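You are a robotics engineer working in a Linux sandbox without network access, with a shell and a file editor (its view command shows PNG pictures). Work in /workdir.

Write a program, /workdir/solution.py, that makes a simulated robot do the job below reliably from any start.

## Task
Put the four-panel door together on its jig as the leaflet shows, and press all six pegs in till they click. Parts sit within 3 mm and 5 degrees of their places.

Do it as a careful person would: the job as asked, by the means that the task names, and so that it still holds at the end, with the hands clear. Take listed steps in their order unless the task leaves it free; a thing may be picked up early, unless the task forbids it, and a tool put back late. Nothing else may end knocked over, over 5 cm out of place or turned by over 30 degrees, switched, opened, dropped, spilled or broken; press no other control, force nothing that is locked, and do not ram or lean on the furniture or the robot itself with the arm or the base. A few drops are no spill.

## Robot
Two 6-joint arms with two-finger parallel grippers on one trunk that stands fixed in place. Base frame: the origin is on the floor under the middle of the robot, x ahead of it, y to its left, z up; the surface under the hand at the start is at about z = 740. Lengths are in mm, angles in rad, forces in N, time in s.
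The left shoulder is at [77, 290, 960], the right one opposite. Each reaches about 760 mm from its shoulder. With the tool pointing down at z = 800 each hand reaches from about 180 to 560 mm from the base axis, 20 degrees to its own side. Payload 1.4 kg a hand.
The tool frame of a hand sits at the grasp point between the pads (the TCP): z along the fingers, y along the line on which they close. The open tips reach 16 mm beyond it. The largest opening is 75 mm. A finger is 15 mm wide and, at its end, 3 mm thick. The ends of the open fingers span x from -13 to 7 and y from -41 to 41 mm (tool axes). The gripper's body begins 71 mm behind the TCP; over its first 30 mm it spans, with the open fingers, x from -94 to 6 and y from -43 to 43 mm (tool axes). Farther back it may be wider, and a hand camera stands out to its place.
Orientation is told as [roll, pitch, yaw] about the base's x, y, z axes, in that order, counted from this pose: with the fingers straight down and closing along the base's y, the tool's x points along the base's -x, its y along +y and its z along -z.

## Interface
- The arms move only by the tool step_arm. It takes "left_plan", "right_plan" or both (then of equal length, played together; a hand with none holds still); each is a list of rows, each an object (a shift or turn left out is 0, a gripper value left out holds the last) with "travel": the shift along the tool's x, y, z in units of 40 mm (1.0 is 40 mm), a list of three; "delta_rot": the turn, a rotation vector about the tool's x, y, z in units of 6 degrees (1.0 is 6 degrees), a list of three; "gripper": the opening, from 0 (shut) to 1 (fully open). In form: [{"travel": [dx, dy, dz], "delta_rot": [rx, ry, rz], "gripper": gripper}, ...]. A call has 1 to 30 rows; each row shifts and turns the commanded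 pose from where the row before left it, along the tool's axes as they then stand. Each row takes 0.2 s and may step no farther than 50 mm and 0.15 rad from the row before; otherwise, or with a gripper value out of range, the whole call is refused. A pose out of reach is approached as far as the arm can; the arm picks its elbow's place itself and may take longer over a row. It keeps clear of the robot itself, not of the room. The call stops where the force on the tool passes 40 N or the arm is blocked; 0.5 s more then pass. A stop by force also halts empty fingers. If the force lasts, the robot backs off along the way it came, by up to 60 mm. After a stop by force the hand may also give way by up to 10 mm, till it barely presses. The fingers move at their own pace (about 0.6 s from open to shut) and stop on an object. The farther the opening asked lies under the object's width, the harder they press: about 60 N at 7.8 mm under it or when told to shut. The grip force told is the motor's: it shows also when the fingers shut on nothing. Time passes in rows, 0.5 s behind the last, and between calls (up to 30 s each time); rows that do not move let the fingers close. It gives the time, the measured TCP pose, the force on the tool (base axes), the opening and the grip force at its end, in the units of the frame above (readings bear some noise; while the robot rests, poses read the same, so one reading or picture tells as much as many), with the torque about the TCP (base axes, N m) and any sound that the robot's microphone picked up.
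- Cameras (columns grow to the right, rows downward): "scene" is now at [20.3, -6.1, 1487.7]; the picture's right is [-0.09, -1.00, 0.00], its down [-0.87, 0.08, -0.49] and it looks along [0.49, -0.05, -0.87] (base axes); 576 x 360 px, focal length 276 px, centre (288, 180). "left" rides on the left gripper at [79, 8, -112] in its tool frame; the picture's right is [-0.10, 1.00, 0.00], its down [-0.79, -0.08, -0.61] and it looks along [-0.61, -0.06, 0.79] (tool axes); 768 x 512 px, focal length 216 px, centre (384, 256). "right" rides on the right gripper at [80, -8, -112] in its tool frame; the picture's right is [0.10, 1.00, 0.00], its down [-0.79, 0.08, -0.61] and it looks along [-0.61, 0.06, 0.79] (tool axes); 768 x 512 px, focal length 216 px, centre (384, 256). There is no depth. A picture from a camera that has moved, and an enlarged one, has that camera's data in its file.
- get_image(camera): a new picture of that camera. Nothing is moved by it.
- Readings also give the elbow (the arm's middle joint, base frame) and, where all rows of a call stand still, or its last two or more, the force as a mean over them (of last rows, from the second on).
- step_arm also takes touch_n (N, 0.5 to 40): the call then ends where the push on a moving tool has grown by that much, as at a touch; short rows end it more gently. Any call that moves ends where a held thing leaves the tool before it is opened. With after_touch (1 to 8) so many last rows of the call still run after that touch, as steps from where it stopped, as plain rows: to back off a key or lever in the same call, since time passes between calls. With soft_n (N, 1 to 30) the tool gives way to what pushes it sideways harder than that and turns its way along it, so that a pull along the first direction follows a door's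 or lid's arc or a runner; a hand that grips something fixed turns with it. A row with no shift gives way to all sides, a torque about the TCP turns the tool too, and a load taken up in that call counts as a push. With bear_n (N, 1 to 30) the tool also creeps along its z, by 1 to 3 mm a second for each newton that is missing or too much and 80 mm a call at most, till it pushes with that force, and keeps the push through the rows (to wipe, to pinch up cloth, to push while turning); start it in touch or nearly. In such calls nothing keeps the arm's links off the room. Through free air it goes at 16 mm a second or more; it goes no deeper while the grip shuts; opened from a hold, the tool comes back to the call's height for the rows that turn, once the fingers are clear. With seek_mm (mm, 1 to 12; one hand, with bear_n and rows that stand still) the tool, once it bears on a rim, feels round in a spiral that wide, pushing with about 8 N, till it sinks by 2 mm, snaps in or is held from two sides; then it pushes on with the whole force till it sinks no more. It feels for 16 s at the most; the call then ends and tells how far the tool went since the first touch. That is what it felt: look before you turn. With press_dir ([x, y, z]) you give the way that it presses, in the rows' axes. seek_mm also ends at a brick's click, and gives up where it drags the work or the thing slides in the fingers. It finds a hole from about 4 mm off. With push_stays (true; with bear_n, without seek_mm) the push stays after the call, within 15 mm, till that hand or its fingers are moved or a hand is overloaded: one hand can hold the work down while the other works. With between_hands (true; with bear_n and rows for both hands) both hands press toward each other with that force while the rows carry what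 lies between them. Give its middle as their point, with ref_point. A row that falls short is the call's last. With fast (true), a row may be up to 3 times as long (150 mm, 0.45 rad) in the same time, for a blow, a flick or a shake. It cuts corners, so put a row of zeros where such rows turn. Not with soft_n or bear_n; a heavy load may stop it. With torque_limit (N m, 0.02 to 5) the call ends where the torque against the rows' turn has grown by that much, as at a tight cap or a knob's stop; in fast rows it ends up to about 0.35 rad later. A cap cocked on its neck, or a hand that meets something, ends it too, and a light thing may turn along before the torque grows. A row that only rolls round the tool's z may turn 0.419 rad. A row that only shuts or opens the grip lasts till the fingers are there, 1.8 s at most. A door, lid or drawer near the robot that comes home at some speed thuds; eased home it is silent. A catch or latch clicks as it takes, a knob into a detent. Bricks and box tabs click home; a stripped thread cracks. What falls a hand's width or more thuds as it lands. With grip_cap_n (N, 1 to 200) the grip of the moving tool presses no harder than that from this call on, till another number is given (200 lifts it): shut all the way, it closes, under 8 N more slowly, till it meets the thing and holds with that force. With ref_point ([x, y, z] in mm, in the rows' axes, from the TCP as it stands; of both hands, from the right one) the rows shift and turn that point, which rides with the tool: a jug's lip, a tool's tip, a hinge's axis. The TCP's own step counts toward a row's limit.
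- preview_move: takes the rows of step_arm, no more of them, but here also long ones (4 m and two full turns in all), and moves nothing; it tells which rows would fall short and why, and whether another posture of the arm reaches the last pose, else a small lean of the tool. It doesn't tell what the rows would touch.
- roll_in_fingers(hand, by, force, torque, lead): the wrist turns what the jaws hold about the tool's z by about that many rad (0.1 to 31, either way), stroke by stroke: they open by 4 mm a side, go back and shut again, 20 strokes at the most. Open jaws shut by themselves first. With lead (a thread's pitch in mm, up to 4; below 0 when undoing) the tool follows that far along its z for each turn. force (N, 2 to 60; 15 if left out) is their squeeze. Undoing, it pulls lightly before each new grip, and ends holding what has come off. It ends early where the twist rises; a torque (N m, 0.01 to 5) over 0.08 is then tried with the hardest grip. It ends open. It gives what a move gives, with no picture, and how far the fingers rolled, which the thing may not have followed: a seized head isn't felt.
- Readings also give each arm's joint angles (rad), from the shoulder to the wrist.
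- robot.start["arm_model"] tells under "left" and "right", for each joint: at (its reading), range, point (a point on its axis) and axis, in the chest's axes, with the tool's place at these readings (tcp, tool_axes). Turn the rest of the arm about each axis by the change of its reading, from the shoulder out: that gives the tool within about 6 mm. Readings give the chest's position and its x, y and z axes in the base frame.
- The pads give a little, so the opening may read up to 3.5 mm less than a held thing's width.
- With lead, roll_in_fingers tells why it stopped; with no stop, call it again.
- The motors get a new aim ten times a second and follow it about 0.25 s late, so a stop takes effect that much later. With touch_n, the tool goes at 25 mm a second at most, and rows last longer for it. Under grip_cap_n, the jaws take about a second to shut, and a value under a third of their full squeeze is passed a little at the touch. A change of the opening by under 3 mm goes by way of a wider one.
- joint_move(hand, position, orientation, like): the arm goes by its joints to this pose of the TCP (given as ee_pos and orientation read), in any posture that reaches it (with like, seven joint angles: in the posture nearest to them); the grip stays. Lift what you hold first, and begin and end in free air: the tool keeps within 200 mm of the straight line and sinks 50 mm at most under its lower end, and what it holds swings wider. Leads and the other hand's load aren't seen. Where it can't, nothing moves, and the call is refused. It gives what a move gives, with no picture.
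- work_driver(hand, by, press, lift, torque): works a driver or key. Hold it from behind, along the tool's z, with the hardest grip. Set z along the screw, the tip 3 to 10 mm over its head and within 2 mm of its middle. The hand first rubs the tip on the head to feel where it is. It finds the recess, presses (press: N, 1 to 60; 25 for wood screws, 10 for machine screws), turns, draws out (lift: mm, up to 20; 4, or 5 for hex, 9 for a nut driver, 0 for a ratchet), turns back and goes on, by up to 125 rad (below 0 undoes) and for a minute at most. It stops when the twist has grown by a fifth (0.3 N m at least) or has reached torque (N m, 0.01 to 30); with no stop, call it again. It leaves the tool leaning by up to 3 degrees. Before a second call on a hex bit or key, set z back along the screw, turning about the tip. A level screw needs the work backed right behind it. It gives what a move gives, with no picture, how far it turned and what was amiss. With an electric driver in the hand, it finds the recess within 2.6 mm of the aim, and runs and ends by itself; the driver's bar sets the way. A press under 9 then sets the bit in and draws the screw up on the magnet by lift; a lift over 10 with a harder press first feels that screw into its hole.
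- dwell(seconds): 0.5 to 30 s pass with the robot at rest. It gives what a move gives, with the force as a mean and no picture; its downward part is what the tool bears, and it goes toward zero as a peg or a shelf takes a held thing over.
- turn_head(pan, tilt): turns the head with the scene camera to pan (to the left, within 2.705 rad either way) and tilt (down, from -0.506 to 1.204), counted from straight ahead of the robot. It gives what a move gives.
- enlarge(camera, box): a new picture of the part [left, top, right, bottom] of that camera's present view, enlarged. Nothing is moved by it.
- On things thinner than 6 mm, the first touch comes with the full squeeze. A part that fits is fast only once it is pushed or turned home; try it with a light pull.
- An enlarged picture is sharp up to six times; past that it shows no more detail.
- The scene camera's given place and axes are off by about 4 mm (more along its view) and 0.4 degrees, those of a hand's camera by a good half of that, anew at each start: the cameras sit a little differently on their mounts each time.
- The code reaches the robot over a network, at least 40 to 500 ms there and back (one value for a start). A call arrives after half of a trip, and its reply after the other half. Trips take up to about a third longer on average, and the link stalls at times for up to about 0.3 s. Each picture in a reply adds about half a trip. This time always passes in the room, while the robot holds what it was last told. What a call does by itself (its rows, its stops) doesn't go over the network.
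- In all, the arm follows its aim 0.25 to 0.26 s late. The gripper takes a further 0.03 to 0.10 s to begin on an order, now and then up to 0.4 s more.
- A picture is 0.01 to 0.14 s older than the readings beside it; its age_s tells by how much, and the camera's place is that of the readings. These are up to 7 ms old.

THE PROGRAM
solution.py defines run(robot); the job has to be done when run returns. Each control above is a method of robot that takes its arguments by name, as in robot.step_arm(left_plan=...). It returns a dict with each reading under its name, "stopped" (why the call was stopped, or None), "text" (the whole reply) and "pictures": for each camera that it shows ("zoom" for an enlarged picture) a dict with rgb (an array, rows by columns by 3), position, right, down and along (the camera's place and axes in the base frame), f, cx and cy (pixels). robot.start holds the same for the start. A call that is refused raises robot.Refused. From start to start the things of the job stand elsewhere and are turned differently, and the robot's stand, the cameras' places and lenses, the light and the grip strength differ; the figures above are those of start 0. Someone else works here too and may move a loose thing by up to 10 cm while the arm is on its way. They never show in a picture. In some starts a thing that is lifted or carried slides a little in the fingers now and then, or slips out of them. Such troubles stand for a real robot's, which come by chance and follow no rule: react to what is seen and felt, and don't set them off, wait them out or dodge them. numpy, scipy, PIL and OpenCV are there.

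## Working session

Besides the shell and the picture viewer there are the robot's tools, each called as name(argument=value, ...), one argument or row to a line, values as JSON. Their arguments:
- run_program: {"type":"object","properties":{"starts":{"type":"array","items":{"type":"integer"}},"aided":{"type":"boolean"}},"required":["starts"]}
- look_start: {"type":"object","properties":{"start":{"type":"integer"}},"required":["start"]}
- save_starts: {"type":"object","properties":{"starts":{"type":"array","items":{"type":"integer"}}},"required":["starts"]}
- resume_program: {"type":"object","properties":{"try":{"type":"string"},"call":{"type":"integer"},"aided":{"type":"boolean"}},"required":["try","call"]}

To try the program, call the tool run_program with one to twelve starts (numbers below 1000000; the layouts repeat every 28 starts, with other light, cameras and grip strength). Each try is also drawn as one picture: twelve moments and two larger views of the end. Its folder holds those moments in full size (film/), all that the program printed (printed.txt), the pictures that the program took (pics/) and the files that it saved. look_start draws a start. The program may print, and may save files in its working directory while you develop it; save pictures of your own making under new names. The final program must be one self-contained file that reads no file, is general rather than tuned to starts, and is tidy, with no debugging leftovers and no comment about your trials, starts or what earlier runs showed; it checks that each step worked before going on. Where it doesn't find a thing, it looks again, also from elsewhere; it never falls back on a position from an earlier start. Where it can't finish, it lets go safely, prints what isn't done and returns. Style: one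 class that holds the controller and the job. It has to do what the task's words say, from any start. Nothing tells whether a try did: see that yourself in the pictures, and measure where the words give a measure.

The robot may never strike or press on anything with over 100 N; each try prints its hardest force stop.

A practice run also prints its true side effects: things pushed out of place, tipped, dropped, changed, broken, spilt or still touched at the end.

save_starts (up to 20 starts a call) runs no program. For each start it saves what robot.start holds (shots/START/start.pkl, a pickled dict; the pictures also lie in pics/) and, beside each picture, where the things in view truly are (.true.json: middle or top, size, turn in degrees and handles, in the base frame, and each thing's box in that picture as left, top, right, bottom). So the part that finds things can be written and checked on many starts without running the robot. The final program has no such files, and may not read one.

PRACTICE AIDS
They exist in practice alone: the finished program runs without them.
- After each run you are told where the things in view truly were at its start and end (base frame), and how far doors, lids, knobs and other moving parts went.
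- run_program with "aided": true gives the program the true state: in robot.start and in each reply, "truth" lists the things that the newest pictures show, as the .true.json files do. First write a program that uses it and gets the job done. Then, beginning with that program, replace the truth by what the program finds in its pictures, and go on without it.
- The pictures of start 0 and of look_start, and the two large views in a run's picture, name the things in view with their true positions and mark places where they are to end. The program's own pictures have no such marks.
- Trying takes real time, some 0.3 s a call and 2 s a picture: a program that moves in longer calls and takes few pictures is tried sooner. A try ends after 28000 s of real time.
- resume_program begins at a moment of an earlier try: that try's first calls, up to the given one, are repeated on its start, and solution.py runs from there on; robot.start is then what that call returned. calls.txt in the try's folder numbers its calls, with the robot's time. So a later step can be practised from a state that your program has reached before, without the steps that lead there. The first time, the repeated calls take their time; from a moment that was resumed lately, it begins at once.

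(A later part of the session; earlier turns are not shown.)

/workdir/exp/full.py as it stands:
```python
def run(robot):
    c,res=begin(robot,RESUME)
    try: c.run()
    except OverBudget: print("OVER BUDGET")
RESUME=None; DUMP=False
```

run_program(
  starts=[84,85,87,89,91,93,95,98,101,103,107,111],
)

```text
start 84: the program crashed; ended at 314 s after 134 calls; force stops 0; side effects: pd muntin0 is still touched; picture: runs/034_start84/film.png
truly, at the start (base frame, mm): end rail middle [548.0, 275.0, 749.0], turned -92.0 degrees; lock rail middle [536.0, 481.0, 749.0], turned 36.0 degrees; end rail middle [492.0, 341.0, 749.0], turned -97.0 degrees; short muntin middle [692.0, -32.0, 749.0], turned 122.0 degrees; raised panel middle [233.0, -219.0, 749.0], turned 17.0 degrees; raised panel middle [598.0, -354.0, 749.0], turned -12.0 degrees; short muntin middle [457.0, -273.0, 749.0], turned -28.0 degrees; raised panel middle [303.0, -329.0, 749.0], turned 56.0 degrees; raised panel middle [614.0, -509.0, 749.0], turned 23.0 degrees; loose door stile middle [511.0, 199.0, 749.0], turned 180.0 degrees; walnut peg middle [406.0, -194.0, 761.0], turned -90.0 degrees; walnut peg middle [442.0, -194.0, 761.0], turned -90.0 degrees; walnut peg middle [478.0, -194.0, 761.0], turned -90.0 degrees; walnut peg middle [514.0, -194.0, 761.0], turned -90.0 degrees; door jig middle [497.0, 0.0, 756.0], turned -90.0 degrees
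truly, at the end (base frame, mm): end rail middle [548.0, 275.0, 749.0], turned -92.0 degrees; lock rail middle [536.0, 481.0, 749.0], turned 36.0 degrees; end rail middle [492.0, 341.0, 749.0], turned -97.0 degrees; short muntin middle [448.0, 116.0, 822.0], turned -107.0 degrees; raised panel middle [233.0, -219.0, 749.0], turned 17.0 degrees; raised panel middle [598.0, -354.0, 749.0], turned -12.0 degrees; short muntin middle [457.0, -273.0, 749.0], turned -28.0 degrees; raised panel middle [303.0, -329.0, 749.0], turned 56.0 degrees; raised panel middle [614.0, -509.0, 749.0], turned 23.0 degrees; loose door stile middle [316.0, -6.0, 749.0], turned 90.0 degrees; walnut peg middle [442.0, -194.0, 761.0], turned -90.0 degrees; walnut peg middle [478.0, -194.0, 761.0], turned -90.0 degrees; walnut peg middle [514.0, -194.0, 761.0], turned -90.0 degrees; walnut peg middle [550.0, -194.0, 761.0], turned -90.0 degrees; walnut peg middle [586.0, -194.0, 761.0], turned -90.0 degrees; door jig middle [497.0, 0.0, 756.0], turned -90.0 degrees
Setback: the fingers missed the stile
Setback: the right arm was held up
Setback: the right arm was held up
Setback: the right arm was held up
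Setback: the right arm was held up
Setback: the right arm was held up
Setback: the right arm was held up
Traceback (most recent call last):
  File "solution.py", line 1863, in run
    if not c.persist(step) or c.robot.n>170: break
           ~~~~~~~~~^^^^^^
  File "solution.py", line 1718, in persist
    raise Setback(reason)
<run_path>.Setback: the right arm was held up

During handling of the above exception, another exception occurred:

Traceback (most recent call last):
  File "solution.py", line 1864, in run
    except (OverBudget,Setback) as e: print("END",repr(e))
            ^^^^^^^^^^
NameError: name 'OverBudget' is not defined

start 85: the program ran to its end; ended at 301 s after 110 calls; force stops 0; side effects: none; picture: runs/034_start85/film.png
truly, at the start (base frame, mm): end rail middle [486.0, 219.0, 749.0], turned 81.0 degrees; lock rail middle [289.0, 337.0, 749.0], turned -123.0 degrees; end rail middle [567.0, 285.0, 749.0], turned 94.0 degrees; short muntin middle [422.0, -497.0, 749.0], turned -12.0 degrees; raised panel middle [502.0, -408.0, 749.0], turned -4.0 degrees; raised panel middle [622.0, -303.0, 749.0], turned 14.0 degrees; short muntin middle [671.0, -64.0, 749.0], turned 80.0 degrees; raised panel middle [353.0, -377.0, 749.0], turned -69.0 degrees; raised panel middle [656.0, -539.0, 749.0], turned 28.0 degrees; loose door stile middle [511.0, 149.0, 749.0], turned 180.0 degrees; walnut peg middle [406.0, -244.0, 761.0], turned -90.0 degrees; walnut peg middle [442.0, -244.0, 761.0], turned -90.0 degrees; walnut peg middle [478.0, -244.0, 761.0], turned -90.0 degrees; walnut peg middle [514.0, -244.0, 761.0], turned -90.0 degrees; walnut peg middle [550.0, -244.0, 761.0], turned -90.0 degrees; walnut peg middle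 [586.0, -244.0, 761.0], turned -90.0 degrees
truly, at the end (base frame, mm): end rail middle [486.0, 219.0, 749.0], turned 81.0 degrees; lock rail middle [289.0, 337.0, 749.0], turned -123.0 degrees; end rail middle [567.0, 285.0, 749.0], turned 94.0 degrees; short muntin middle [422.0, -497.0, 749.0], turned -12.0 degrees; raised panel middle [502.0, -408.0, 749.0], turned -4.0 degrees; raised panel middle [622.0, -303.0, 749.0], turned 14.0 degrees; short muntin middle [317.0, 5.0, 749.0], turned 88.0 degrees; raised panel middle [353.0, -377.0, 749.0], turned -69.0 degrees; raised panel middle [315.0, -149.0, 749.0], turned 90.0 degrees; loose door stile middle [511.0, 149.0, 749.0], turned 180.0 degrees; walnut peg middle [406.0, -244.0, 761.0], turned -90.0 degrees; walnut peg middle [442.0, -244.0, 761.0], turned -90.0 degrees; walnut peg middle [478.0, -244.0, 761.0], turned -90.0 degrees; walnut peg middle [514.0, -244.0, 761.0], turned -90.0 degrees; walnut peg middle [550.0, -244.0, 761.0], turned -90.0 degrees; walnut peg middle [586.0, -244.0, 761.0], turned -90.0 degrees
fetched muntin 75
fetched panel 108

start 87: the program ran to its end; ended at 533 s after 219 calls; force stops 0; side effects: none; picture: runs/034_start87/film.png
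truly, at the start (base frame, mm): end rail middle [583.0, 276.0, 749.0], turned -91.0 degrees; lock rail middle [383.0, 416.0, 749.0], turned -96.0 degrees; end rail middle [344.0, 340.0, 749.0], turned 90.0 degrees; short muntin middle [703.0, -68.0, 749.0], turned -67.0 degrees; raised panel middle [297.0, -326.0, 749.0], turned -112.0 degrees; raised panel middle [623.0, -256.0, 749.0], turned 178.0 degrees; short muntin middle [319.0, -160.0, 749.0], turned -107.0 degrees; raised panel middle [524.0, -379.0, 749.0], turned -109.0 degrees; raised panel middle [610.0, -498.0, 749.0], turned -169.0 degrees; loose door stile middle [404.0, 205.0, 749.0], turned 3.0 degrees; walnut peg middle [406.0, -194.0, 761.0], turned -90.0 degrees; walnut peg middle [442.0, -194.0, 761.0], turned -90.0 degrees; walnut peg middle [478.0, -194.0, 761.0], turned -90.0 degrees; walnut peg middle [514.0, -194.0, 761.0], turned -90.0 degrees; walnut peg middle [550.0, -194.0, 761.0], turned -90.0 degrees; door jig middle [497.0, 0.0, 756.0], turned -90.0 degrees
truly, at the end (base frame, mm): end rail middle [583.0, 276.0, 749.0], turned -91.0 degrees; lock rail middle [383.0, 416.0, 749.0], turned -96.0 degrees; end rail middle [344.0, 340.0, 749.0], turned 90.0 degrees; short muntin middle [417.0, -301.0, 749.0], turned -60.0 degrees; raised panel middle [297.0, -326.0, 749.0], turned -112.0 degrees; raised panel middle [623.0, -256.0, 749.0], turned 178.0 degrees; short muntin middle [319.0, -160.0, 749.0], turned -107.0 degrees; raised panel middle [524.0, -379.0, 749.0], turned -109.0 degrees; raised panel middle [610.0, -498.0, 749.0], turned -169.0 degrees; loose door stile middle [264.0, 149.0, 749.0], turned -89.0 degrees; walnut peg middle [406.0, -194.0, 761.0], turned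 -90.0 degrees; walnut peg middle [442.0, -194.0, 761.0], turned -90.0 degrees; walnut peg middle [478.0, -194.0, 761.0], turned -90.0 degrees; walnut peg middle [514.0, -194.0, 761.0], turned -90.0 degrees; walnut peg middle [550.0, -194.0, 761.0], turned -90.0 degrees; walnut peg middle [586.0, -194.0, 761.0], turned -90.0 degrees
fetched muntin 217

start 89: the program crashed; ended at 282 s after 116 calls; force stops 0; side effects: pd panel11 is still touched; picture: runs/034_start89/film.png
truly, at the start (base frame, mm): end rail middle [526.0, 265.0, 749.0], turned 97.0 degrees; lock rail middle [314.0, 350.0, 749.0], turned -14.0 degrees; end rail middle [516.0, 338.0, 749.0], turned -91.0 degrees; short muntin middle [507.0, -246.0, 749.0], turned -30.0 degrees; raised panel middle [489.0, -344.0, 749.0], turned 4.0 degrees; raised panel middle [274.0, -337.0, 749.0], turned -135.0 degrees; short muntin middle [293.0, -110.0, 749.0], turned -60.0 degrees; raised panel middle [523.0, -521.0, 749.0], turned -4.0 degrees; raised panel middle [738.0, -99.0, 749.0], turned 86.0 degrees; loose door stile middle [511.0, 199.0, 749.0], turned 180.0 degrees; walnut peg middle [406.0, -194.0, 761.0], turned -90.0 degrees; walnut peg middle [442.0, -194.0, 761.0], turned -90.0 degrees; walnut peg middle [478.0, -194.0, 761.0], turned -90.0 degrees; walnut peg middle [514.0, -194.0, 761.0], turned -90.0 degrees; door jig middle [497.0, 0.0, 756.0], turned -90.0 degrees
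truly, at the end (base frame, mm): end rail middle [526.0, 265.0, 749.0], turned 97.0 degrees; lock rail middle [314.0, 350.0, 749.0], turned -14.0 degrees; end rail middle [516.0, 338.0, 749.0], turned -91.0 degrees; short muntin middle [507.0, -246.0, 749.0], turned -30.0 degrees; raised panel middle [489.0, -344.0, 749.0], turned 4.0 degrees; raised panel middle [274.0, -337.0, 749.0], turned -135.0 degrees; short muntin middle [293.0, -110.0, 749.0], turned -60.0 degrees; raised panel middle [523.0, -521.0, 749.0], turned -4.0 degrees; raised panel middle [498.0, 140.0, 822.0], turned 56.0 degrees; loose door stile middle [273.0, 46.0, 749.0], turned 60.0 degrees; walnut peg middle [406.0, -194.0, 761.0], turned -90.0 degrees; walnut peg middle [442.0, -194.0, 761.0], turned -90.0 degrees; walnut peg middle [478.0, -194.0, 761.0], turned -90.0 degrees; walnut peg middle [514.0, -194.0, 761.0], turned -90.0 degrees; walnut peg middle [550.0, -194.0, 761.0], turned -90.0 degrees; walnut peg middle [586.0, -194.0, 761.0], turned -90.0 degrees
Setback: the right arm was held up
Setback: the right arm was held up
Setback: the right arm was held up
Setback: the right arm was held up
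Setback: the right arm was held up
Setback: the right arm was held up
Setback: the right arm was held up
Traceback (most recent call last):
  File "solution.py", line 1863, in run
    if not c.persist(step) or c.robot.n>170: break
           ~~~~~~~~~^^^^^^
  File "solution.py", line 1718, in persist
    raise Setback(reason)
<run_path>.Setback: the right arm was held up

During handling of the above exception, another exception occurred:

Traceback (most recent call last):
  File "solution.py", line 1864, in run
    except (OverBudget,Setback) as e: print("END",repr(e))
            ^^^^^^^^^^
NameError: name 'OverBudget' is not defined

start 91: the program crashed; ended at 356 s after 152 calls; force stops 0; side effects: pd muntin1 is still touched; picture: runs/034_start91/film.png
truly, at the start (base frame, mm): end rail middle [523.0, 260.0, 749.0], turned -88.0 degrees; lock rail middle [520.0, 461.0, 749.0], turned 98.0 degrees; end rail middle [461.0, 357.0, 749.0], turned 100.0 degrees; short muntin middle [431.0, -432.0, 749.0], turned 157.0 degrees; raised panel middle [232.0, -228.0, 749.0], turned 7.0 degrees; raised panel middle [319.0, -348.0, 749.0], turned -174.0 degrees; short muntin middle [680.0, -11.0, 749.0], turned 80.0 degrees; raised panel middle [452.0, -311.0, 749.0], turned 108.0 degrees; raised panel middle [586.0, -437.0, 749.0], turned -116.0 degrees; loose door stile middle [494.0, 192.0, 749.0], turned -177.0 degrees; walnut peg middle [406.0, -194.0, 761.0], turned -90.0 degrees; walnut peg middle [442.0, -194.0, 761.0], turned -90.0 degrees; walnut peg middle [478.0, -194.0, 761.0], turned -90.0 degrees; walnut peg middle [514.0, -194.0, 761.0], turned -90.0 degrees; walnut peg middle [550.0, -194.0, 761.0], turned -90.0 degrees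; door jig middle [497.0, 0.0, 756.0], turned -90.0 degrees
truly, at the end (base frame, mm): end rail middle [523.0, 260.0, 749.0], turned -88.0 degrees; lock rail middle [520.0, 461.0, 749.0], turned 98.0 degrees; end rail middle [461.0, 357.0, 749.0], turned 100.0 degrees; short muntin middle [431.0, -432.0, 749.0], turned 157.0 degrees; raised panel middle [232.0, -228.0, 749.0], turned 7.0 degrees; raised panel middle [319.0, -348.0, 749.0], turned -174.0 degrees; short muntin middle [471.0, 123.0, 819.0], turned 22.0 degrees; raised panel middle [452.0, -311.0, 749.0], turned 108.0 degrees; raised panel middle [586.0, -437.0, 749.0], turned -116.0 degrees; loose door stile middle [314.0, -8.0, 749.0], turned 90.0 degrees; walnut peg middle [406.0, -194.0, 761.0], turned -90.0 degrees; walnut peg middle [442.0, -194.0, 761.0], turned -90.0 degrees; walnut peg middle [478.0, -194.0, 761.0], turned -90.0 degrees; walnut peg middle [514.0, -194.0, 761.0], turned -90.0 degrees; walnut peg middle [550.0, -194.0, 761.0], turned -90.0 degrees; walnut peg middle [586.0, -194.0, 761.0], turned -90.0 degrees
Setback: the left arm was held up
Setback: the right arm was held up
Setback: the right arm was held up
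Setback: the right arm was held up
Setback: the right arm was held up
Setback: the right arm was held up
Setback: the right arm was held up
Traceback (most recent call last):
  File "solution.py", line 1863, in run
    if not c.persist(step) or c.robot.n>170: break
           ~~~~~~~~~^^^^^^
  File "solution.py", line 1718, in persist
    raise Setback(reason)
<run_path>.Setback: the right arm was held up

During handling of the above exception, another exception occurred:

Traceback (most recent call last):
  File "solution.py", line 1864, in run
    except (OverBudget,Setback) as e: print("END",repr(e))
            ^^^^^^^^^^
NameError: name 'OverBudget' is not defined

start 93: the program ran to its end; ended at 348 s after 133 calls; force stops 0; side effects: none; picture: runs/034_start93/film.png
truly, at the start (base frame, mm): end rail middle [500.0, 262.0, 749.0], turned -86.0 degrees; lock rail middle [501.0, 425.0, 749.0], turned -84.0 degrees; end rail middle [514.0, 324.0, 749.0], turned -85.0 degrees; short muntin middle [669.0, -36.0, 749.0], turned 44.0 degrees; raised panel middle [593.0, -338.0, 749.0], turned -172.0 degrees; raised panel middle [284.0, -234.0, 749.0], turned 19.0 degrees; short muntin middle [270.0, -15.0, 749.0], turned -56.0 degrees; raised panel middle [421.0, -469.0, 749.0], turned -119.0 degrees; raised panel middle [621.0, -460.0, 749.0], turned 5.0 degrees; loose door stile middle [479.0, 193.0, 749.0], turned 179.0 degrees; walnut peg middle [406.0, -194.0, 761.0], turned -90.0 degrees; walnut peg middle [442.0, -194.0, 761.0], turned -90.0 degrees; walnut peg middle [478.0, -194.0, 761.0], turned -90.0 degrees; walnut peg middle [514.0, -194.0, 761.0], turned -90.0 degrees; walnut peg middle [550.0, -194.0, 761.0],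 turned -90.0 degrees; walnut peg middle [586.0, -194.0, 761.0], turned -90.0 degrees
truly, at the end (base frame, mm): end rail middle [500.0, 262.0, 749.0], turned -86.0 degrees; lock rail middle [501.0, 425.0, 749.0], turned -84.0 degrees; end rail middle [514.0, 324.0, 749.0], turned -85.0 degrees; short muntin middle [319.0, 105.0, 749.0], turned 88.0 degrees; raised panel middle [593.0, -338.0, 749.0], turned -172.0 degrees; raised panel middle [284.0, -234.0, 749.0], turned 19.0 degrees; short muntin middle [270.0, -15.0, 749.0], turned -56.0 degrees; raised panel middle [421.0, -469.0, 749.0], turned -119.0 degrees; raised panel middle [621.0, -460.0, 749.0], turned 5.0 degrees; loose door stile middle [479.0, 193.0, 749.0], turned 179.0 degrees; walnut peg middle [406.0, -194.0, 761.0], turned -90.0 degrees; walnut peg middle [442.0, -194.0, 761.0], turned -90.0 degrees; walnut peg middle [478.0, -194.0, 761.0], turned -90.0 degrees; walnut peg middle [514.0, -194.0, 761.0], turned -90.0 degrees; walnut peg middle [550.0, -194.0, 761.0], turned -90.0 degrees; walnut peg middle [586.0, -194.0, 761.0], turned -90.0 degrees
Setback: the right arm was held up
fetched muntin 130

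start 95: the program crashed; ended at 469 s after 175 calls; force stops 0; side effects: pd stile is still touched; picture: runs/034_start95/film.png
truly, at the start (base frame, mm): end rail middle [581.0, 311.0, 749.0], turned -94.0 degrees; lock rail middle [406.0, 501.0, 749.0], turned 61.0 degrees; end rail middle [697.0, 386.0, 749.0], turned -180.0 degrees; short muntin middle [394.0, -242.0, 749.0], turned 43.0 degrees; raised panel middle [506.0, -244.0, 749.0], turned -14.0 degrees; raised panel middle [750.0, -45.0, 749.0], turned -122.0 degrees; short muntin middle [541.0, -343.0, 749.0], turned -168.0 degrees; raised panel middle [322.0, -370.0, 749.0], turned 160.0 degrees; raised panel middle [662.0, -333.0, 749.0], turned -70.0 degrees; loose door stile middle [540.0, 242.0, 749.0], turned -177.0 degrees; walnut peg middle [456.0, -144.0, 761.0], turned -90.0 degrees; walnut peg middle [492.0, -144.0, 761.0], turned -90.0 degrees; walnut peg middle [528.0, -144.0, 761.0], turned -90.0 degrees; walnut peg middle [564.0, -144.0, 761.0], turned -90.0 degrees; walnut peg middle [600.0, -144.0, 761.0], turned -90.0 degrees; walnut peg middle [636.0, -144.0, 761.0], turned -90.0 degrees
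truly, at the end (base frame, mm): end rail middle [581.0, 311.0, 749.0], turned -94.0 degrees; lock rail middle [406.0, 501.0, 749.0], turned 61.0 degrees; end rail middle [697.0, 386.0, 749.0], turned -180.0 degrees; raised panel middle [506.0, -244.0, 749.0], turned -14.0 degrees; raised panel middle [750.0, -45.0, 749.0], turned -122.0 degrees; short muntin middle [541.0, -343.0, 749.0], turned -168.0 degrees; raised panel middle [322.0, -370.0, 749.0], turned 160.0 degrees; raised panel middle [662.0, -333.0, 749.0], turned -70.0 degrees; loose door stile middle [307.0, 83.0, 749.0], turned 92.0 degrees; walnut peg middle [456.0, -144.0, 761.0], turned -90.0 degrees; walnut peg middle [492.0, -144.0, 761.0], turned -90.0 degrees; walnut peg middle [528.0, -144.0, 761.0], turned -90.0 degrees; walnut peg middle [564.0, -144.0, 761.0], turned -90.0 degrees; walnut peg middle [600.0, -144.0, 761.0], turned -90.0 degrees; walnut peg middle [636.0, -144.0, 761.0], turned -90.0 degrees; door jig middle [547.0, 50.0, 756.0], turned -90.0 degrees
Setback: the stile isn't where it was
Setback: the fingers missed the stile
Setback: the fingers missed the stile
Setback: the fingers missed the stile
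Setback: the fingers missed the stile
Setback: the fingers missed the stile
Setback: the fingers missed the stile
Traceback (most recent call last):
  File "solution.py", line 1863, in run
    if not c.persist(step) or c.robot.n>170: break
           ~~~~~~~~~^^^^^^
  File "solution.py", line 1718, in persist
    raise Setback(reason)
<run_path>.Setback: the fingers missed the stile

During handling of the above exception, another exception occurred:

Traceback (most recent call last):
  File "solution.py", line 1864, in run
    except (OverBudget,Setback) as e: print("END",repr(e))
            ^^^^^^^^^^
NameError: name 'OverBudget' is not defined

start 98: the program ran to its end; ended at 348 s after 156 calls; force stops 0; side effects: none; picture: runs/034_start98/film.png
truly, at the start (base frame, mm): end rail middle [559.0, 261.0, 749.0], turned -97.0 degrees; lock rail middle [457.0, 415.0, 749.0], turned -38.0 degrees; end rail middle [619.0, 354.0, 749.0], turned -97.0 degrees; short muntin middle [327.0, -14.0, 749.0], turned 166.0 degrees; raised panel middle [361.0, -210.0, 749.0], turned 159.0 degrees; raised panel middle [734.0, -41.0, 749.0], turned -80.0 degrees; short muntin middle [537.0, -289.0, 749.0], turned -75.0 degrees; raised panel middle [593.0, -407.0, 749.0], turned 61.0 degrees; raised panel middle [449.0, -444.0, 749.0], turned -137.0 degrees; loose door stile middle [555.0, 192.0, 749.0], turned 177.0 degrees; walnut peg middle [456.0, -194.0, 761.0], turned -90.0 degrees; walnut peg middle [492.0, -194.0, 761.0], turned -90.0 degrees; walnut peg middle [528.0, -194.0, 761.0], turned -90.0 degrees; walnut peg middle [564.0, -194.0, 761.0], turned -90.0 degrees; walnut peg middle [600.0, -194.0, 761.0], turned -90.0 degrees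; walnut peg middle [636.0, -194.0, 761.0], turned -90.0 degrees
truly, at the end (base frame, mm): end rail middle [559.0, 261.0, 749.0], turned -97.0 degrees; lock rail middle [457.0, 415.0, 749.0], turned -38.0 degrees; end rail middle [619.0, 354.0, 749.0], turned -97.0 degrees; short muntin middle [327.0, -14.0, 749.0], turned 166.0 degrees; raised panel middle [361.0, -210.0, 749.0], turned 159.0 degrees; raised panel middle [266.0, -106.0, 749.0], turned -59.0 degrees; short muntin middle [537.0, -289.0, 749.0], turned -75.0 degrees; raised panel middle [593.0, -407.0, 749.0], turned 61.0 degrees; raised panel middle [449.0, -444.0, 749.0], turned -137.0 degrees; loose door stile middle [368.0, 204.0, 749.0], turned 91.0 degrees; walnut peg middle [456.0, -194.0, 761.0], turned -90.0 degrees; walnut peg middle [492.0, -194.0, 761.0], turned -90.0 degrees; walnut peg middle [636.0, -194.0, 761.0], turned -90.0 degrees
fetched panel 154

start 101: the program ran to its end; ended at 276 s after 120 calls; force stops 0; side effects: none; picture: runs/034_start101/film.png
truly, at the start (base frame, mm): end rail middle [390.0, 257.0, 749.0], turned 96.0 degrees; lock rail middle [596.0, 366.0, 749.0], turned -10.0 degrees; end rail middle [361.0, 359.0, 749.0], turned 65.0 degrees; short muntin middle [287.0, -74.0, 749.0], turned -171.0 degrees; raised panel middle [321.0, -281.0, 749.0], turned -7.0 degrees; raised panel middle [598.0, -400.0, 749.0], turned 4.0 degrees; short muntin middle [727.0, -73.0, 749.0], turned 102.0 degrees; raised panel middle [481.0, -432.0, 749.0], turned 107.0 degrees; raised panel middle [539.0, -273.0, 749.0], turned 3.0 degrees; loose door stile middle [511.0, 199.0, 749.0], turned 180.0 degrees; walnut peg middle [406.0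, -194.0, 761.0], turned -90.0 degrees; walnut peg middle [442.0, -194.0, 761.0], turned -90.0 degrees; walnut peg middle [478.0, -194.0, 761.0], turned -90.0 degrees; walnut peg middle [514.0, -194.0, 761.0], turned -90.0 degrees; walnut peg middle [550.0, -194.0, 761.0], turned -90.0 degrees; walnut peg middle [586.0, -194.0, 761.0], turned -90.0 degrees
truly, at the end (base frame, mm): end rail middle [390.0, 257.0, 749.0], turned 96.0 degrees; lock rail middle [596.0, 366.0, 749.0], turned -10.0 degrees; end rail middle [361.0, 359.0, 749.0], turned 65.0 degrees; short muntin middle [287.0, -74.0, 749.0], turned -171.0 degrees; raised panel middle [321.0, -281.0, 749.0], turned -7.0 degrees; raised panel middle [598.0, -400.0, 749.0], turned 4.0 degrees; short muntin middle [411.0, -350.0, 749.0], turned -150.0 degrees; raised panel middle [481.0, -432.0, 749.0], turned 107.0 degrees; raised panel middle [539.0, -273.0, 749.0], turned 3.0 degrees; loose door stile middle [265.0, 149.0, 749.0], turned -91.0 degrees; walnut peg middle [406.0, -194.0, 761.0], turned -90.0 degrees; walnut peg middle [442.0, -194.0, 761.0], turned -90.0 degrees; walnut peg middle [478.0, -194.0, 761.0], turned -90.0 degrees; walnut peg middle [514.0, -194.0, 761.0], turned -90.0 degrees; walnut peg middle [550.0, -194.0, 761.0], turned -90.0 degrees; walnut peg middle [586.0, -194.0, 761.0], turned -90.0 degrees
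fetched muntin 118

start 103: the program crashed; ended at 346 s after 152 calls; force stops 0; side effects: pd rail1 is still touched; picture: runs/034_start103/film.png
truly, at the start (base frame, mm): end rail middle [519.0, 377.0, 749.0], turned -92.0 degrees; lock rail middle [575.0, 608.0, 749.0], turned 37.0 degrees; end rail middle [507.0, 446.0, 749.0], turned -90.0 degrees; short muntin middle [543.0, -350.0, 749.0], turned 153.0 degrees; raised panel middle [491.0, -239.0, 749.0], turned 56.0 degrees; raised panel middle [279.0, 100.0, 749.0], turned 69.0 degrees; short muntin middle [718.0, 133.0, 749.0], turned -9.0 degrees; raised panel middle [263.0, -113.0, 749.0], turned 56.0 degrees; raised panel middle [319.0, -335.0, 749.0], turned -88.0 degrees; loose door stile middle [488.0, 297.0, 749.0], turned -175.0 degrees; walnut peg middle [406.0, -94.0, 761.0], turned -90.0 degrees; walnut peg middle [442.0, -94.0, 761.0], turned -90.0 degrees; walnut peg middle [478.0, -94.0, 761.0], turned -90.0 degrees; walnut peg middle [514.0, -94.0, 761.0], turned -90.0 degrees; walnut peg middle [550.0, -94.0, 761.0], turned -90.0 degrees; walnut peg middle [586.0, -94.0, 761.0], turned -90.0 degrees
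truly, at the end (base frame, mm): end rail middle [519.0, 377.0, 749.0], turned -92.0 degrees; lock rail middle [260.0, 2.0, 796.0], turned 90.0 degrees; end rail middle [507.0, 446.0, 749.0], turned -90.0 degrees; short muntin middle [543.0, -350.0, 749.0], turned 153.0 degrees; raised panel middle [491.0, -239.0, 749.0], turned 56.0 degrees; raised panel middle [279.0, 100.0, 749.0], turned 69.0 degrees; short muntin middle [366.0, -202.0, 749.0], turned -61.0 degrees; raised panel middle [263.0, -113.0, 749.0], turned 56.0 degrees; raised panel middle [319.0, -335.0, 749.0], turned -88.0 degrees; loose door stile middle [316.0, 399.0, 749.0], turned -90.0 degrees; walnut peg middle [406.0, -94.0, 761.0], turned -90.0 degrees; walnut peg middle [442.0, -94.0, 761.0], turned -90.0 degrees; walnut peg middle [478.0, -94.0, 761.0], turned -90.0 degrees; walnut peg middle [514.0, -94.0, 761.0], turned -90.0 degrees; walnut peg middle [550.0, -94.0, 761.0], turned -90.0 degrees; door jig middle [497.0, 100.0, 756.0], turned -90.0 degrees
fetched muntin 103
Setback: the left arm was held up
Setback: the left arm was held up
Setback: the left arm was held up
Setback: the left arm was held up
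Setback: the left arm was held up
Setback: the left arm was held up
Setback: the left arm was held up
Traceback (most recent call last):
  File "solution.py", line 1863, in run
    if not c.persist(step) or c.robot.n>170: break
           ~~~~~~~~~^^^^^^
  File "solution.py", line 1718, in persist
    raise Setback(reason)
<run_path>.Setback: the left arm was held up

During handling of the above exception, another exception occurred:

Traceback (most recent call last):
  File "solution.py", line 1864, in run
    except (OverBudget,Setback) as e: print("END",repr(e))
            ^^^^^^^^^^
NameError: name 'OverBudget' is not defined

start 107: the program ran to its end; ended at 211 s after 75 calls; force stops 0; side effects: none; picture: runs/034_start107/film.png
truly, at the start (base frame, mm): end rail middle [557.0, 332.0, 749.0], turned 87.0 degrees; lock rail middle [343.0, 380.0, 749.0], turned -90.0 degrees; end rail middle [463.0, 493.0, 749.0], turned 63.0 degrees; short muntin middle [509.0, -337.0, 749.0], turned 107.0 degrees; raised panel middle [530.0, -499.0, 749.0], turned 178.0 degrees; raised panel middle [633.0, -280.0, 749.0], turned 66.0 degrees; short muntin middle [667.0, 44.0, 749.0], turned 122.0 degrees; raised panel middle [392.0, -475.0, 749.0], turned -144.0 degrees; raised panel middle [644.0, -448.0, 749.0], turned -95.0 degrees; loose door stile middle [496.0, 224.0, 749.0], turned -162.0 degrees; walnut peg middle [406.0, -194.0, 761.0], turned -90.0 degrees; walnut peg middle [442.0, -194.0, 761.0], turned -90.0 degrees; walnut peg middle [478.0, -194.0, 761.0], turned -90.0 degrees; walnut peg middle [514.0, -194.0, 761.0], turned -90.0 degrees; walnut peg middle [550.0, -194.0, 761.0], turned -90.0 degrees; walnut peg middle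 [586.0, -194.0, 761.0], turned -90.0 degrees
truly, at the end (base frame, mm): end rail middle [557.0, 332.0, 749.0], turned 87.0 degrees; lock rail middle [343.0, 380.0, 749.0], turned -90.0 degrees; end rail middle [463.0, 493.0, 749.0], turned 63.0 degrees; short muntin middle [509.0, -337.0, 749.0], turned 107.0 degrees; raised panel middle [530.0, -499.0, 749.0], turned 178.0 degrees; raised panel middle [633.0, -280.0, 749.0], turned 66.0 degrees; short muntin middle [667.0, 44.0, 749.0], turned 122.0 degrees; raised panel middle [392.0, -475.0, 749.0], turned -144.0 degrees; raised panel middle [312.0, -3.0, 749.0], turned 91.0 degrees; loose door stile middle [496.0, 224.0, 749.0], turned -162.0 degrees; walnut peg middle [406.0, -194.0, 761.0], turned -90.0 degrees; walnut peg middle [442.0, -194.0, 761.0], turned -90.0 degrees; walnut peg middle [478.0, -194.0, 761.0], turned -90.0 degrees; walnut peg middle [514.0, -194.0, 761.0], turned -90.0 degrees; walnut peg middle [550.0, -194.0, 761.0], turned -90.0 degrees; walnut peg middle [586.0, -194.0, 761.0], turned -90.0 degrees
fetched panel 73

start 111: the program crashed; ended at 476 s after 173 calls; force stops 0; side effects: pd stile is still touched; picture: runs/034_start111/film.png
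truly, at the start (base frame, mm): end rail middle [504.0, 170.0, 749.0], turned -92.0 degrees; lock rail middle [457.0, 103.0, 749.0], turned -87.0 degrees; end rail middle [400.0, 410.0, 749.0], turned -118.0 degrees; short muntin middle [332.0, -399.0, 749.0], turned 88.0 degrees; raised panel middle [529.0, -370.0, 749.0], turned 12.0 degrees; raised panel middle [613.0, -484.0, 749.0], turned 155.0 degrees; short muntin middle [757.0, -223.0, 749.0], turned -111.0 degrees; raised panel middle [388.0, -564.0, 749.0], turned 122.0 degrees; raised panel middle [558.0, -628.0, 749.0], turned -133.0 degrees; loose door stile middle [383.0, 265.0, 749.0], turned -20.0 degrees; walnut peg middle [406.0, -294.0, 761.0], turned -90.0 degrees; walnut peg middle [442.0, -294.0, 761.0], turned -90.0 degrees; walnut peg middle [478.0, -294.0, 761.0], turned -90.0 degrees; walnut peg middle [514.0, -294.0, 761.0], turned -90.0 degrees; walnut peg middle [550.0, -294.0, 761.0], turned -90.0 degrees; walnut peg middle [586.0, -294.0, 761.0], turned -90.0 degrees
truly, at the end (base frame, mm): end rail middle [504.0, 170.0, 749.0], turned -92.0 degrees; lock rail middle [457.0, 103.0, 749.0], turned -87.0 degrees; end rail middle [400.0, 410.0, 749.0], turned -118.0 degrees; short muntin middle [332.0, -399.0, 749.0], turned 88.0 degrees; raised panel middle [529.0, -370.0, 749.0], turned 12.0 degrees; raised panel middle [613.0, -484.0, 749.0], turned 155.0 degrees; short muntin middle [757.0, -223.0, 749.0], turned -111.0 degrees; loose door stile middle [305.0, 7.0, 749.0], turned -91.0 degrees; walnut peg middle [550.0, -294.0, 761.0], turned -90.0 degrees; walnut peg middle [586.0, -294.0, 761.0], turned -90.0 degrees; door jig middle [496.0, -100.0, 756.0], turned -90.0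 degrees
Setback: the fingers missed the stile
Setback: the fingers missed the stile
Setback: the fingers missed the stile
Setback: the fingers missed the stile
Setback: the fingers missed the stile
Setback: the fingers missed the stile
Setback: the fingers missed the stile
Traceback (most recent call last):
  File "solution.py", line 1863, in run
    if not c.persist(step) or c.robot.n>170: break
           ~~~~~~~~~^^^^^^
  File "solution.py", line 1718, in persist
    raise Setback(reason)
<run_path>.Setback: the fingers missed the stile

During handling of the above exception, another exception occurred:

Traceback (most recent call last):
  File "solution.py", line 1864, in run
    except (OverBudget,Setback) as e: print("END",repr(e))
            ^^^^^^^^^^
NameError: name 'OverBudget' is not defined
```

```bash
cd /workdir && grep -n "T0=" exp/dev.py exp/full.py; for s in 84; do echo == $s; cut -c1-210 runs/034_start$s/log.txt | tail -n +6; done; echo == 111; cut -c1-200 runs/034_start111/log.txt | sed -n '18,50p' | grep -v found
```

```text
== 84
[18] found ra(-64.1 341.7 0.0 | 0.0 0.0 173.0) 0.95 465 481
[18] found ra(-8.2 275.9 0.0 | 0.0 0.0 -1.4) 0.94 490 500
[18] found pa(57.7 -505.5 0.0 | 0.0 0.0 113.0) 0.93 107 107
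[18] found mu(136.0 -31.9 0.0 | 0.0 0.0 32.8) 0.93 97 97
[18] found mu(-99.5 -272.3 0.0 | 0.0 0.0 61.6) 0.93 395 396
[18] found pa(41.5 -352.2 0.0 | 0.0 0.0 77.8) 0.91 267 267
[18] found pa(-252.0 -328.7 0.0 | 0.0 0.0 146.5) 0.88 165 165
[18] found ra(-19.4 482.8 0.0 | 0.0 0.0 125.7) 0.83 261 265
[18] found pa(-322.5 -218.4 0.0 | 0.0 0.0 107.7) 0.73 122 174
[20] look left ok [-4.  12.5 -0.9] [ 3.8  1.2 -6.7] ji:400/444 ra:120/122 pe:23/47 pe:30/45 pe:41/45 pe:42/45 st:146/146 ra:148/156 ra:132/148 mu:45/50
[22] look left ok [-0.3 -1.2  0.8] [ 0.1 -0.2 -0.3] ji:359/401 st:115/119 ra:142/153 ra:92/95
[25] look right ok [-1.3 -1.4 -5. ] [-3.   3.5  0.8] ji:416/445 ra:96/97 pe:45/49 pe:46/47 pe:47/47 pe:44/45 pe:40/45 st:147/153 mu:100/101 mu:89/94
[27] look right ok [-0.1  2.  -0.9] [-0.1  0.   0.1] ji:331/385 ra:71/71 pe:45/47 pe:37/41 pe:26/34 pe:32/43 pe:19/34 pe:37/37 mu:64/64 pa:77/92 pa:8/18
[27] FAR muntin [688.3 -24.3] 32.762181053836436
[27] chart right False 19.7
[27] chart left True 6.8
[27] chart right True 7.0
[27] route None 5.882214795934047 left [507.3 206.5] [  -0.  -110.    19.3] [ 0.   0.7 -0.7] False
[30] look left ok [-3.2  1.   1.4] [ 0.  -0.1 -0.3] ji:357/506 st:140/160 ra:137/140 ra:125/132
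[32] look left ok [-1.6  0.2  0. ] [ 0.  -0.1  0. ] ji:134/234 st:59/74 ra:109/127 ra:62/70
[37] look left FAIL [-2.  -0.2  0.1] [-0.2 -0.5 -0.7] ji:50/125 st:23/26 ra:51/86 ra:8/13
[37] SETBACK the fingers missed the stile
[48] found ra(-65.1 341.2 0.0 | 0.0 0.0 173.0) 0.94 503 515
[48] found st(-45.5 197.8 0.0 | 0.0 0.0 90.5) 0.94 409 621
[48] found ra(-9.1 275.5 0.0 | 0.0 0.0 -1.3) 0.93 484 498
[48] found pa(56.9 -505.2 0.0 | 0.0 0.0 113.1) 0.93 103 107
[48] found mu(-100.3 -272.4 0.0 | 0.0 0.0 61.6) 0.93 292 292
[48] found mu(134.7 -31.8 0.0 | 0.0 0.0 32.7) 0.92 97 97
[48] found pa(40.6 -352.3 0.0 | 0.0 0.0 77.9) 0.92 243 243
[48] found pa(-252.5 -328.5 0.0 | 0.0 0.0 146.4) 0.88 114 115
[48] found ra(-20.5 482.1 0.0 | 0.0 0.0 125.6) 0.83 280 285
[48] found pa(-323.1 -218.6 0.0 | 0.0 0.0 107.7) 0.73 119 174
[48] FAR muntin [688.3 -24.3] 32.762181053836436
[48] chart right False 19.8
[48] chart left True 6.8
[48] chart right True 7.1
[48] route None 5.882214795934047 left [502.4 206.5] [  -0.  -110.    19.3] [ 0.   0.7 -0.7] False
[50] look left ok [-1.2  0.4 -0.3] [ 0.  -0.   0.3] ji:360/499 ra:136/140 st:131/158 ra:128/132
[52] look left ok [-0.6 -0.   0.2] [-0.1 -0.2  0. ] ji:143/242 ra:113/128 st:63/75 ra:65/76
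[55] look left ok [-0.6 -1.3  0.4] [ 0.1 -0.1 -0.3] ji:57/113 ra:62/96 st:29/34 ra:20/30
[64] found ra(-63.3 341.9 0.0 | 0.0 0.0 173.0) 0.95 439 452
[64] found ra(-7.4 276.2 0.0 | 0.0 0.0 -1.3) 0.93 487 494
[64] found pa(59.0 -505.8 0.0 | 0.0 0.0 113.1) 0.92 112 114
[64] found mu(137.1 -31.5 0.0 | 0.0 0.0 32.9) 0.92 97 97
[64] found mu(-98.5 -272.3 0.0 | 0.0 0.0 61.6) 0.92 396 396
[64] found pa(42.6 -352.3 0.0 | 0.0 0.0 77.8) 0.91 258 258
[64] found pa(-251.3 -328.6 0.0 | 0.0 0.0 146.6) 0.88 181 182
[64] found ra(-18.7 483.1 0.0 | 0.0 0.0 125.6) 0.83 245 250
[64] found pa(-321.7 -218.4 0.0 | 0.0 0.0 107.7) 0.73 127 172
[64] stroked [688.3 -24.3] 33 [0. 0.] 0
[64] stroke 4.3 [701.6  34.  681.2 -38.2] -16 4 1.68
[66] look left ok [-1.2  0.2 -0.3] [0.1 0.2 0.2] ji:244/263 st*:31/36 ra:146/156 ra:136/152
[68] look left ok [ 1.1  1.4 -2.2] [0.1 0.3 0.2] ji:401/421 ra:126/127 pe:37/47 pe:30/47 pe:44/45 pe:44/45 pe:43/45 pe:45/45 st*:11/18 ra:63/66 ra:102/113 mu:11/11
[69] lowered [1.6 0.9 0.1 0.1 0.1 0.1]
[70] pushed [0.2 2.6 1.  0.4 0.3 0.4]
[80] found ra(-63.5 341.9 0.0 | 0.0 0.0 173.0) 0.95 462 478
[80] found ra(-7.7 276.1 0.0 | 0.0 0.0 -1.4) 0.93 490 500
[80] found pa(58.0 -505.8 0.0 | 0.0 0.0 113.1) 0.93 108 111
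[80] found mu(-99.3 -272.4 0.0 | 0.0 0.0 61.7) 0.92 392 392
[80] found pa(41.9 -352.3 0.0 | 0.0 0.0 77.9) 0.91 248 249
[80] found mu(125.9 -73.4 0.0 | 0.0 0.0 74.5) 0.91 70 70
[80] found pa(-251.9 -328.7 0.0 | 0.0 0.0 146.5) 0.88 169 169
[80] found ra(-18.7 483.1 0.0 | 0.0 0.0 125.6) 0.83 261 265
[80] found pa(-322.3 -218.4 0.0 | 0.0 0.0 107.6) 0.73 123 172
[80] stroked [678.2 -65.8] 74 [-10.8   8.2] 8
[80] stroke 2.1 [681.4 -32.6 667.4 -75.3] -54 3 1.6
[82] look left ok [ 0.3  0.1 -0.7] [-0.4 -0.   0. ] ji:171/186 st*:28/35 ra:62/66 ra:155/162
[84] look left ok [ 0.8  0.7 -0.9] [0.4 0.6 0.1] ji:369/418 st*:19/30 mu:34/37
[85] lowered [-0.3  1.7 -0.2  0.4  0.   0.3]
[86] pushed [-0.7  1.5 -1.6 -0.1  0.   0.3]
[96] found ra(-64.8 341.1 0.0 | 0.0 0.0 172.9) 0.94 510 519
[96] found ra(-9.0 275.3 0.0 | 0.0 0.0 178.6) 0.93 498 507
[96] found pa(56.3 -505.7 0.0 | 0.0 0.0 113.1) 0.93 107 107
[96] found mu(-100.6 -272.8 0.0 | 0.0 0.0 61.5) 0.93 296 296
[96] found pa(40.1 -352.7 0.0 | 0.0 0.0 77.9) 0.92 247 247
[96] found mu(121.0 -106.5 0.0 | 0.0 0.0 106.0) 0.91 159 159
[96] found pa(-253.1 -329.0 0.0 | 0.0 0.0 146.5) 0.88 161 162
[96] found ra(-20.1 482.1 0.0 | 0.0 0.0 125.5) 0.83 285 294
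[96] found pa(-323.5 -218.7 0.0 | 0.0 0.0 107.7) 0.72 119 174
[96] stroked [673.2 -98.9] 106 [ 3. -2.] 14
[96] stroke 1.8 [719.4 -53.7 720.1 -98.7] -35 2 1.12
[98] look left ok [0.2 0.9 0.2] [ 0.2 -0.   0.1] ji:266/315 st*:19/33 ra:61/68 ra:145/156
[100] look left ok [-0.  -0.4 -0. ] [-0.   0.1 -0.2] ji:399/438 ra:120/128 pe:37/45 pe:21/45 pe:30/45 pe:37/45 pe:42/45 pe:43/45 st*:19/33 mu:25/37
[101] lowered [ 0.2  0.  -0.1  0.2  0.2  0. ]
[102] pushed [-1.5  1.7  1.   0.1  0.2  0.1]
[112] found ra(-63.5 342.0 0.0 | 0.0 0.0 173.0) 0.94 450 463
[112] found ra(-7.6 276.3 0.0 | 0.0 0.0 -1.3) 0.93 487 496
[112] found pa(58.5 -505.6 0.0 | 0.0 0.0 113.1) 0.93 110 112
[112] found mu(-98.9 -272.2 0.0 | 0.0 0.0 61.7) 0.93 396 396
[112] found pa(42.2 -352.2 0.0 | 0.0 0.0 77.9) 0.92 254 254
[112] found pa(-251.5 -328.6 0.0 | 0.0 0.0 146.6) 0.88 174 174
[112] found mu(115.8 -124.3 0.0 | 0.0 0.0 85.4) 0.87 110 132
[112] found ra(-18.9 483.3 0.0 | 0.0 0.0 125.6) 0.83 250 255
[112] found pa(-322.0 -218.3 0.0 | 0.0 0.0 107.6) 0.73 128 172
[112] stroked [ 668.  -116.7] 85 [-0.7  0.2] 2
[114] look left ok [ 3.3  0.7 -0.5] [ 0.4 -0.   0.3] ji:186/262 st*:31/38
[118] look left ok [ 0.6 -0.1 -0.5] [ 0.1 -0.1  0. ] ji:197/293 st:75/86
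[118] FETCHED muntin [ 668.  -116.7] 85.37394555123406 2.6477156202134164
[120] look right ok [-0.8  0.2 -1.8] [-0.1  0.5  0.1] ji:139/180 ra:31/31 pe:34/49 pa:22/32 mu:82/84
[122] look right ok [-1.3  1.  -1.6] [-0.1  0.3  0.1] ji:154/184 ra:38/38 pe:30/47 pa:16/21 mu:71/72
[128] look right ok [ 1.3 -0.3  0.8] [ 0.1 -0.1 -0.2] ji:160/200 ra:41/41 pe:25/45 pa:15/17 mu:11/11
[129] SETBACK the right arm was held up
[130] SETBACK the right arm was held up
[131] SETBACK the right arm was held up
[132] SETBACK the right arm was held up
[133] SETBACK the right arm was held up
[134] SETBACK the right arm was held up
== 111
[29] look right ok [0.3 0.7 0.6] [-0.1 -0.1  0.2] ji:321/349 ra:71/71 pe:47/47 pe:44/45 pe:36/37 pe:34/39 pe:24/33 pe:36/37 mu:40/46 pa:57/75
[29] FAR muntin [ 760.1 -228. ] 159.63045191306355
[29] chart right True 7.7
[29] route None 10.215548129267365 left [383.6 261.4] [ 0.   0.  20.7] [-0.  -0.3 -1. ] (array([310.,   0.]), np.float64(-8.881784197001252e-16))
[32] look left ok [0.1 0.4 0.6] [ 0.  -0.   0.3] ji:140/205 ra:88/97 ra:87/88 ra:101/103 st:130/130
[34] look left ok [ 0.  -1.   0.4] [-0.   0.  -0.1] ji:99/163 ra:64/68 ra:59/72 ra:94/97 st:129/132
[40] look left ok [ 0.3 -0.3  0.1] [-0.  -0.   0.1] ji:157/241 ra:16/21 ra:75/77 ra:86/90 st:101/108
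[42] look left ok [ 0.1  0.5 -0.9] [ 0.4 -0.1  0.1] ji:273/329 ra:24/27 st*:96/110
[46] look left ok [ 0.4  0.2 -0.9] [-0.  -0.   0.1] ji:278/325 ra:28/31 st:112/131
[46] route None 5.882214795934033 right [308.    1.8] [  -0.  -110.    19.3] [ 0.   0.7 -0.7] False
[50] look right ok [-0.5 -2.3 -0.5] [-0.2 -0.2 -0.4] ji:214/256 ra:78/159 st:136/158
[52] look right ok [-0.8  0.3 -0.1] [0.1 0.2 0.2] ji:117/188 ra:30/41 st:61/70
[55] look right FAIL [-1.4 -0.9  0.2] [ 1.3  0.  -0.5] ji:22/91 ra:4/30 st:24/24
[55] SETBACK the fingers missed the stile
[66] FAR muntin [ 760.1 -228. ] 159.63045191306355
[66] chart right True 7.7
[66] route None 5.882214795934047 right [306.    0.8] [  -0.  -110.    19.3] [ 0.   0.7 -0.7] False
[68] look right ok [ 0.1 -0.6 -0. ] [-0. -0. -0.] ji:206/249 ra:85/160 st:139/157
[70] look right ok [ 0.2 -0.2  0.1] [-0.   0.   0.1] ji:125/191 ra:24/37 st:66/73
[73] look right FAIL [-1.3 -1.   0.1] [ 1.3  0.1 -0.5] ji:25/93 ra:5/30 st:24/24
[73] SETBACK the fingers missed the stile
```

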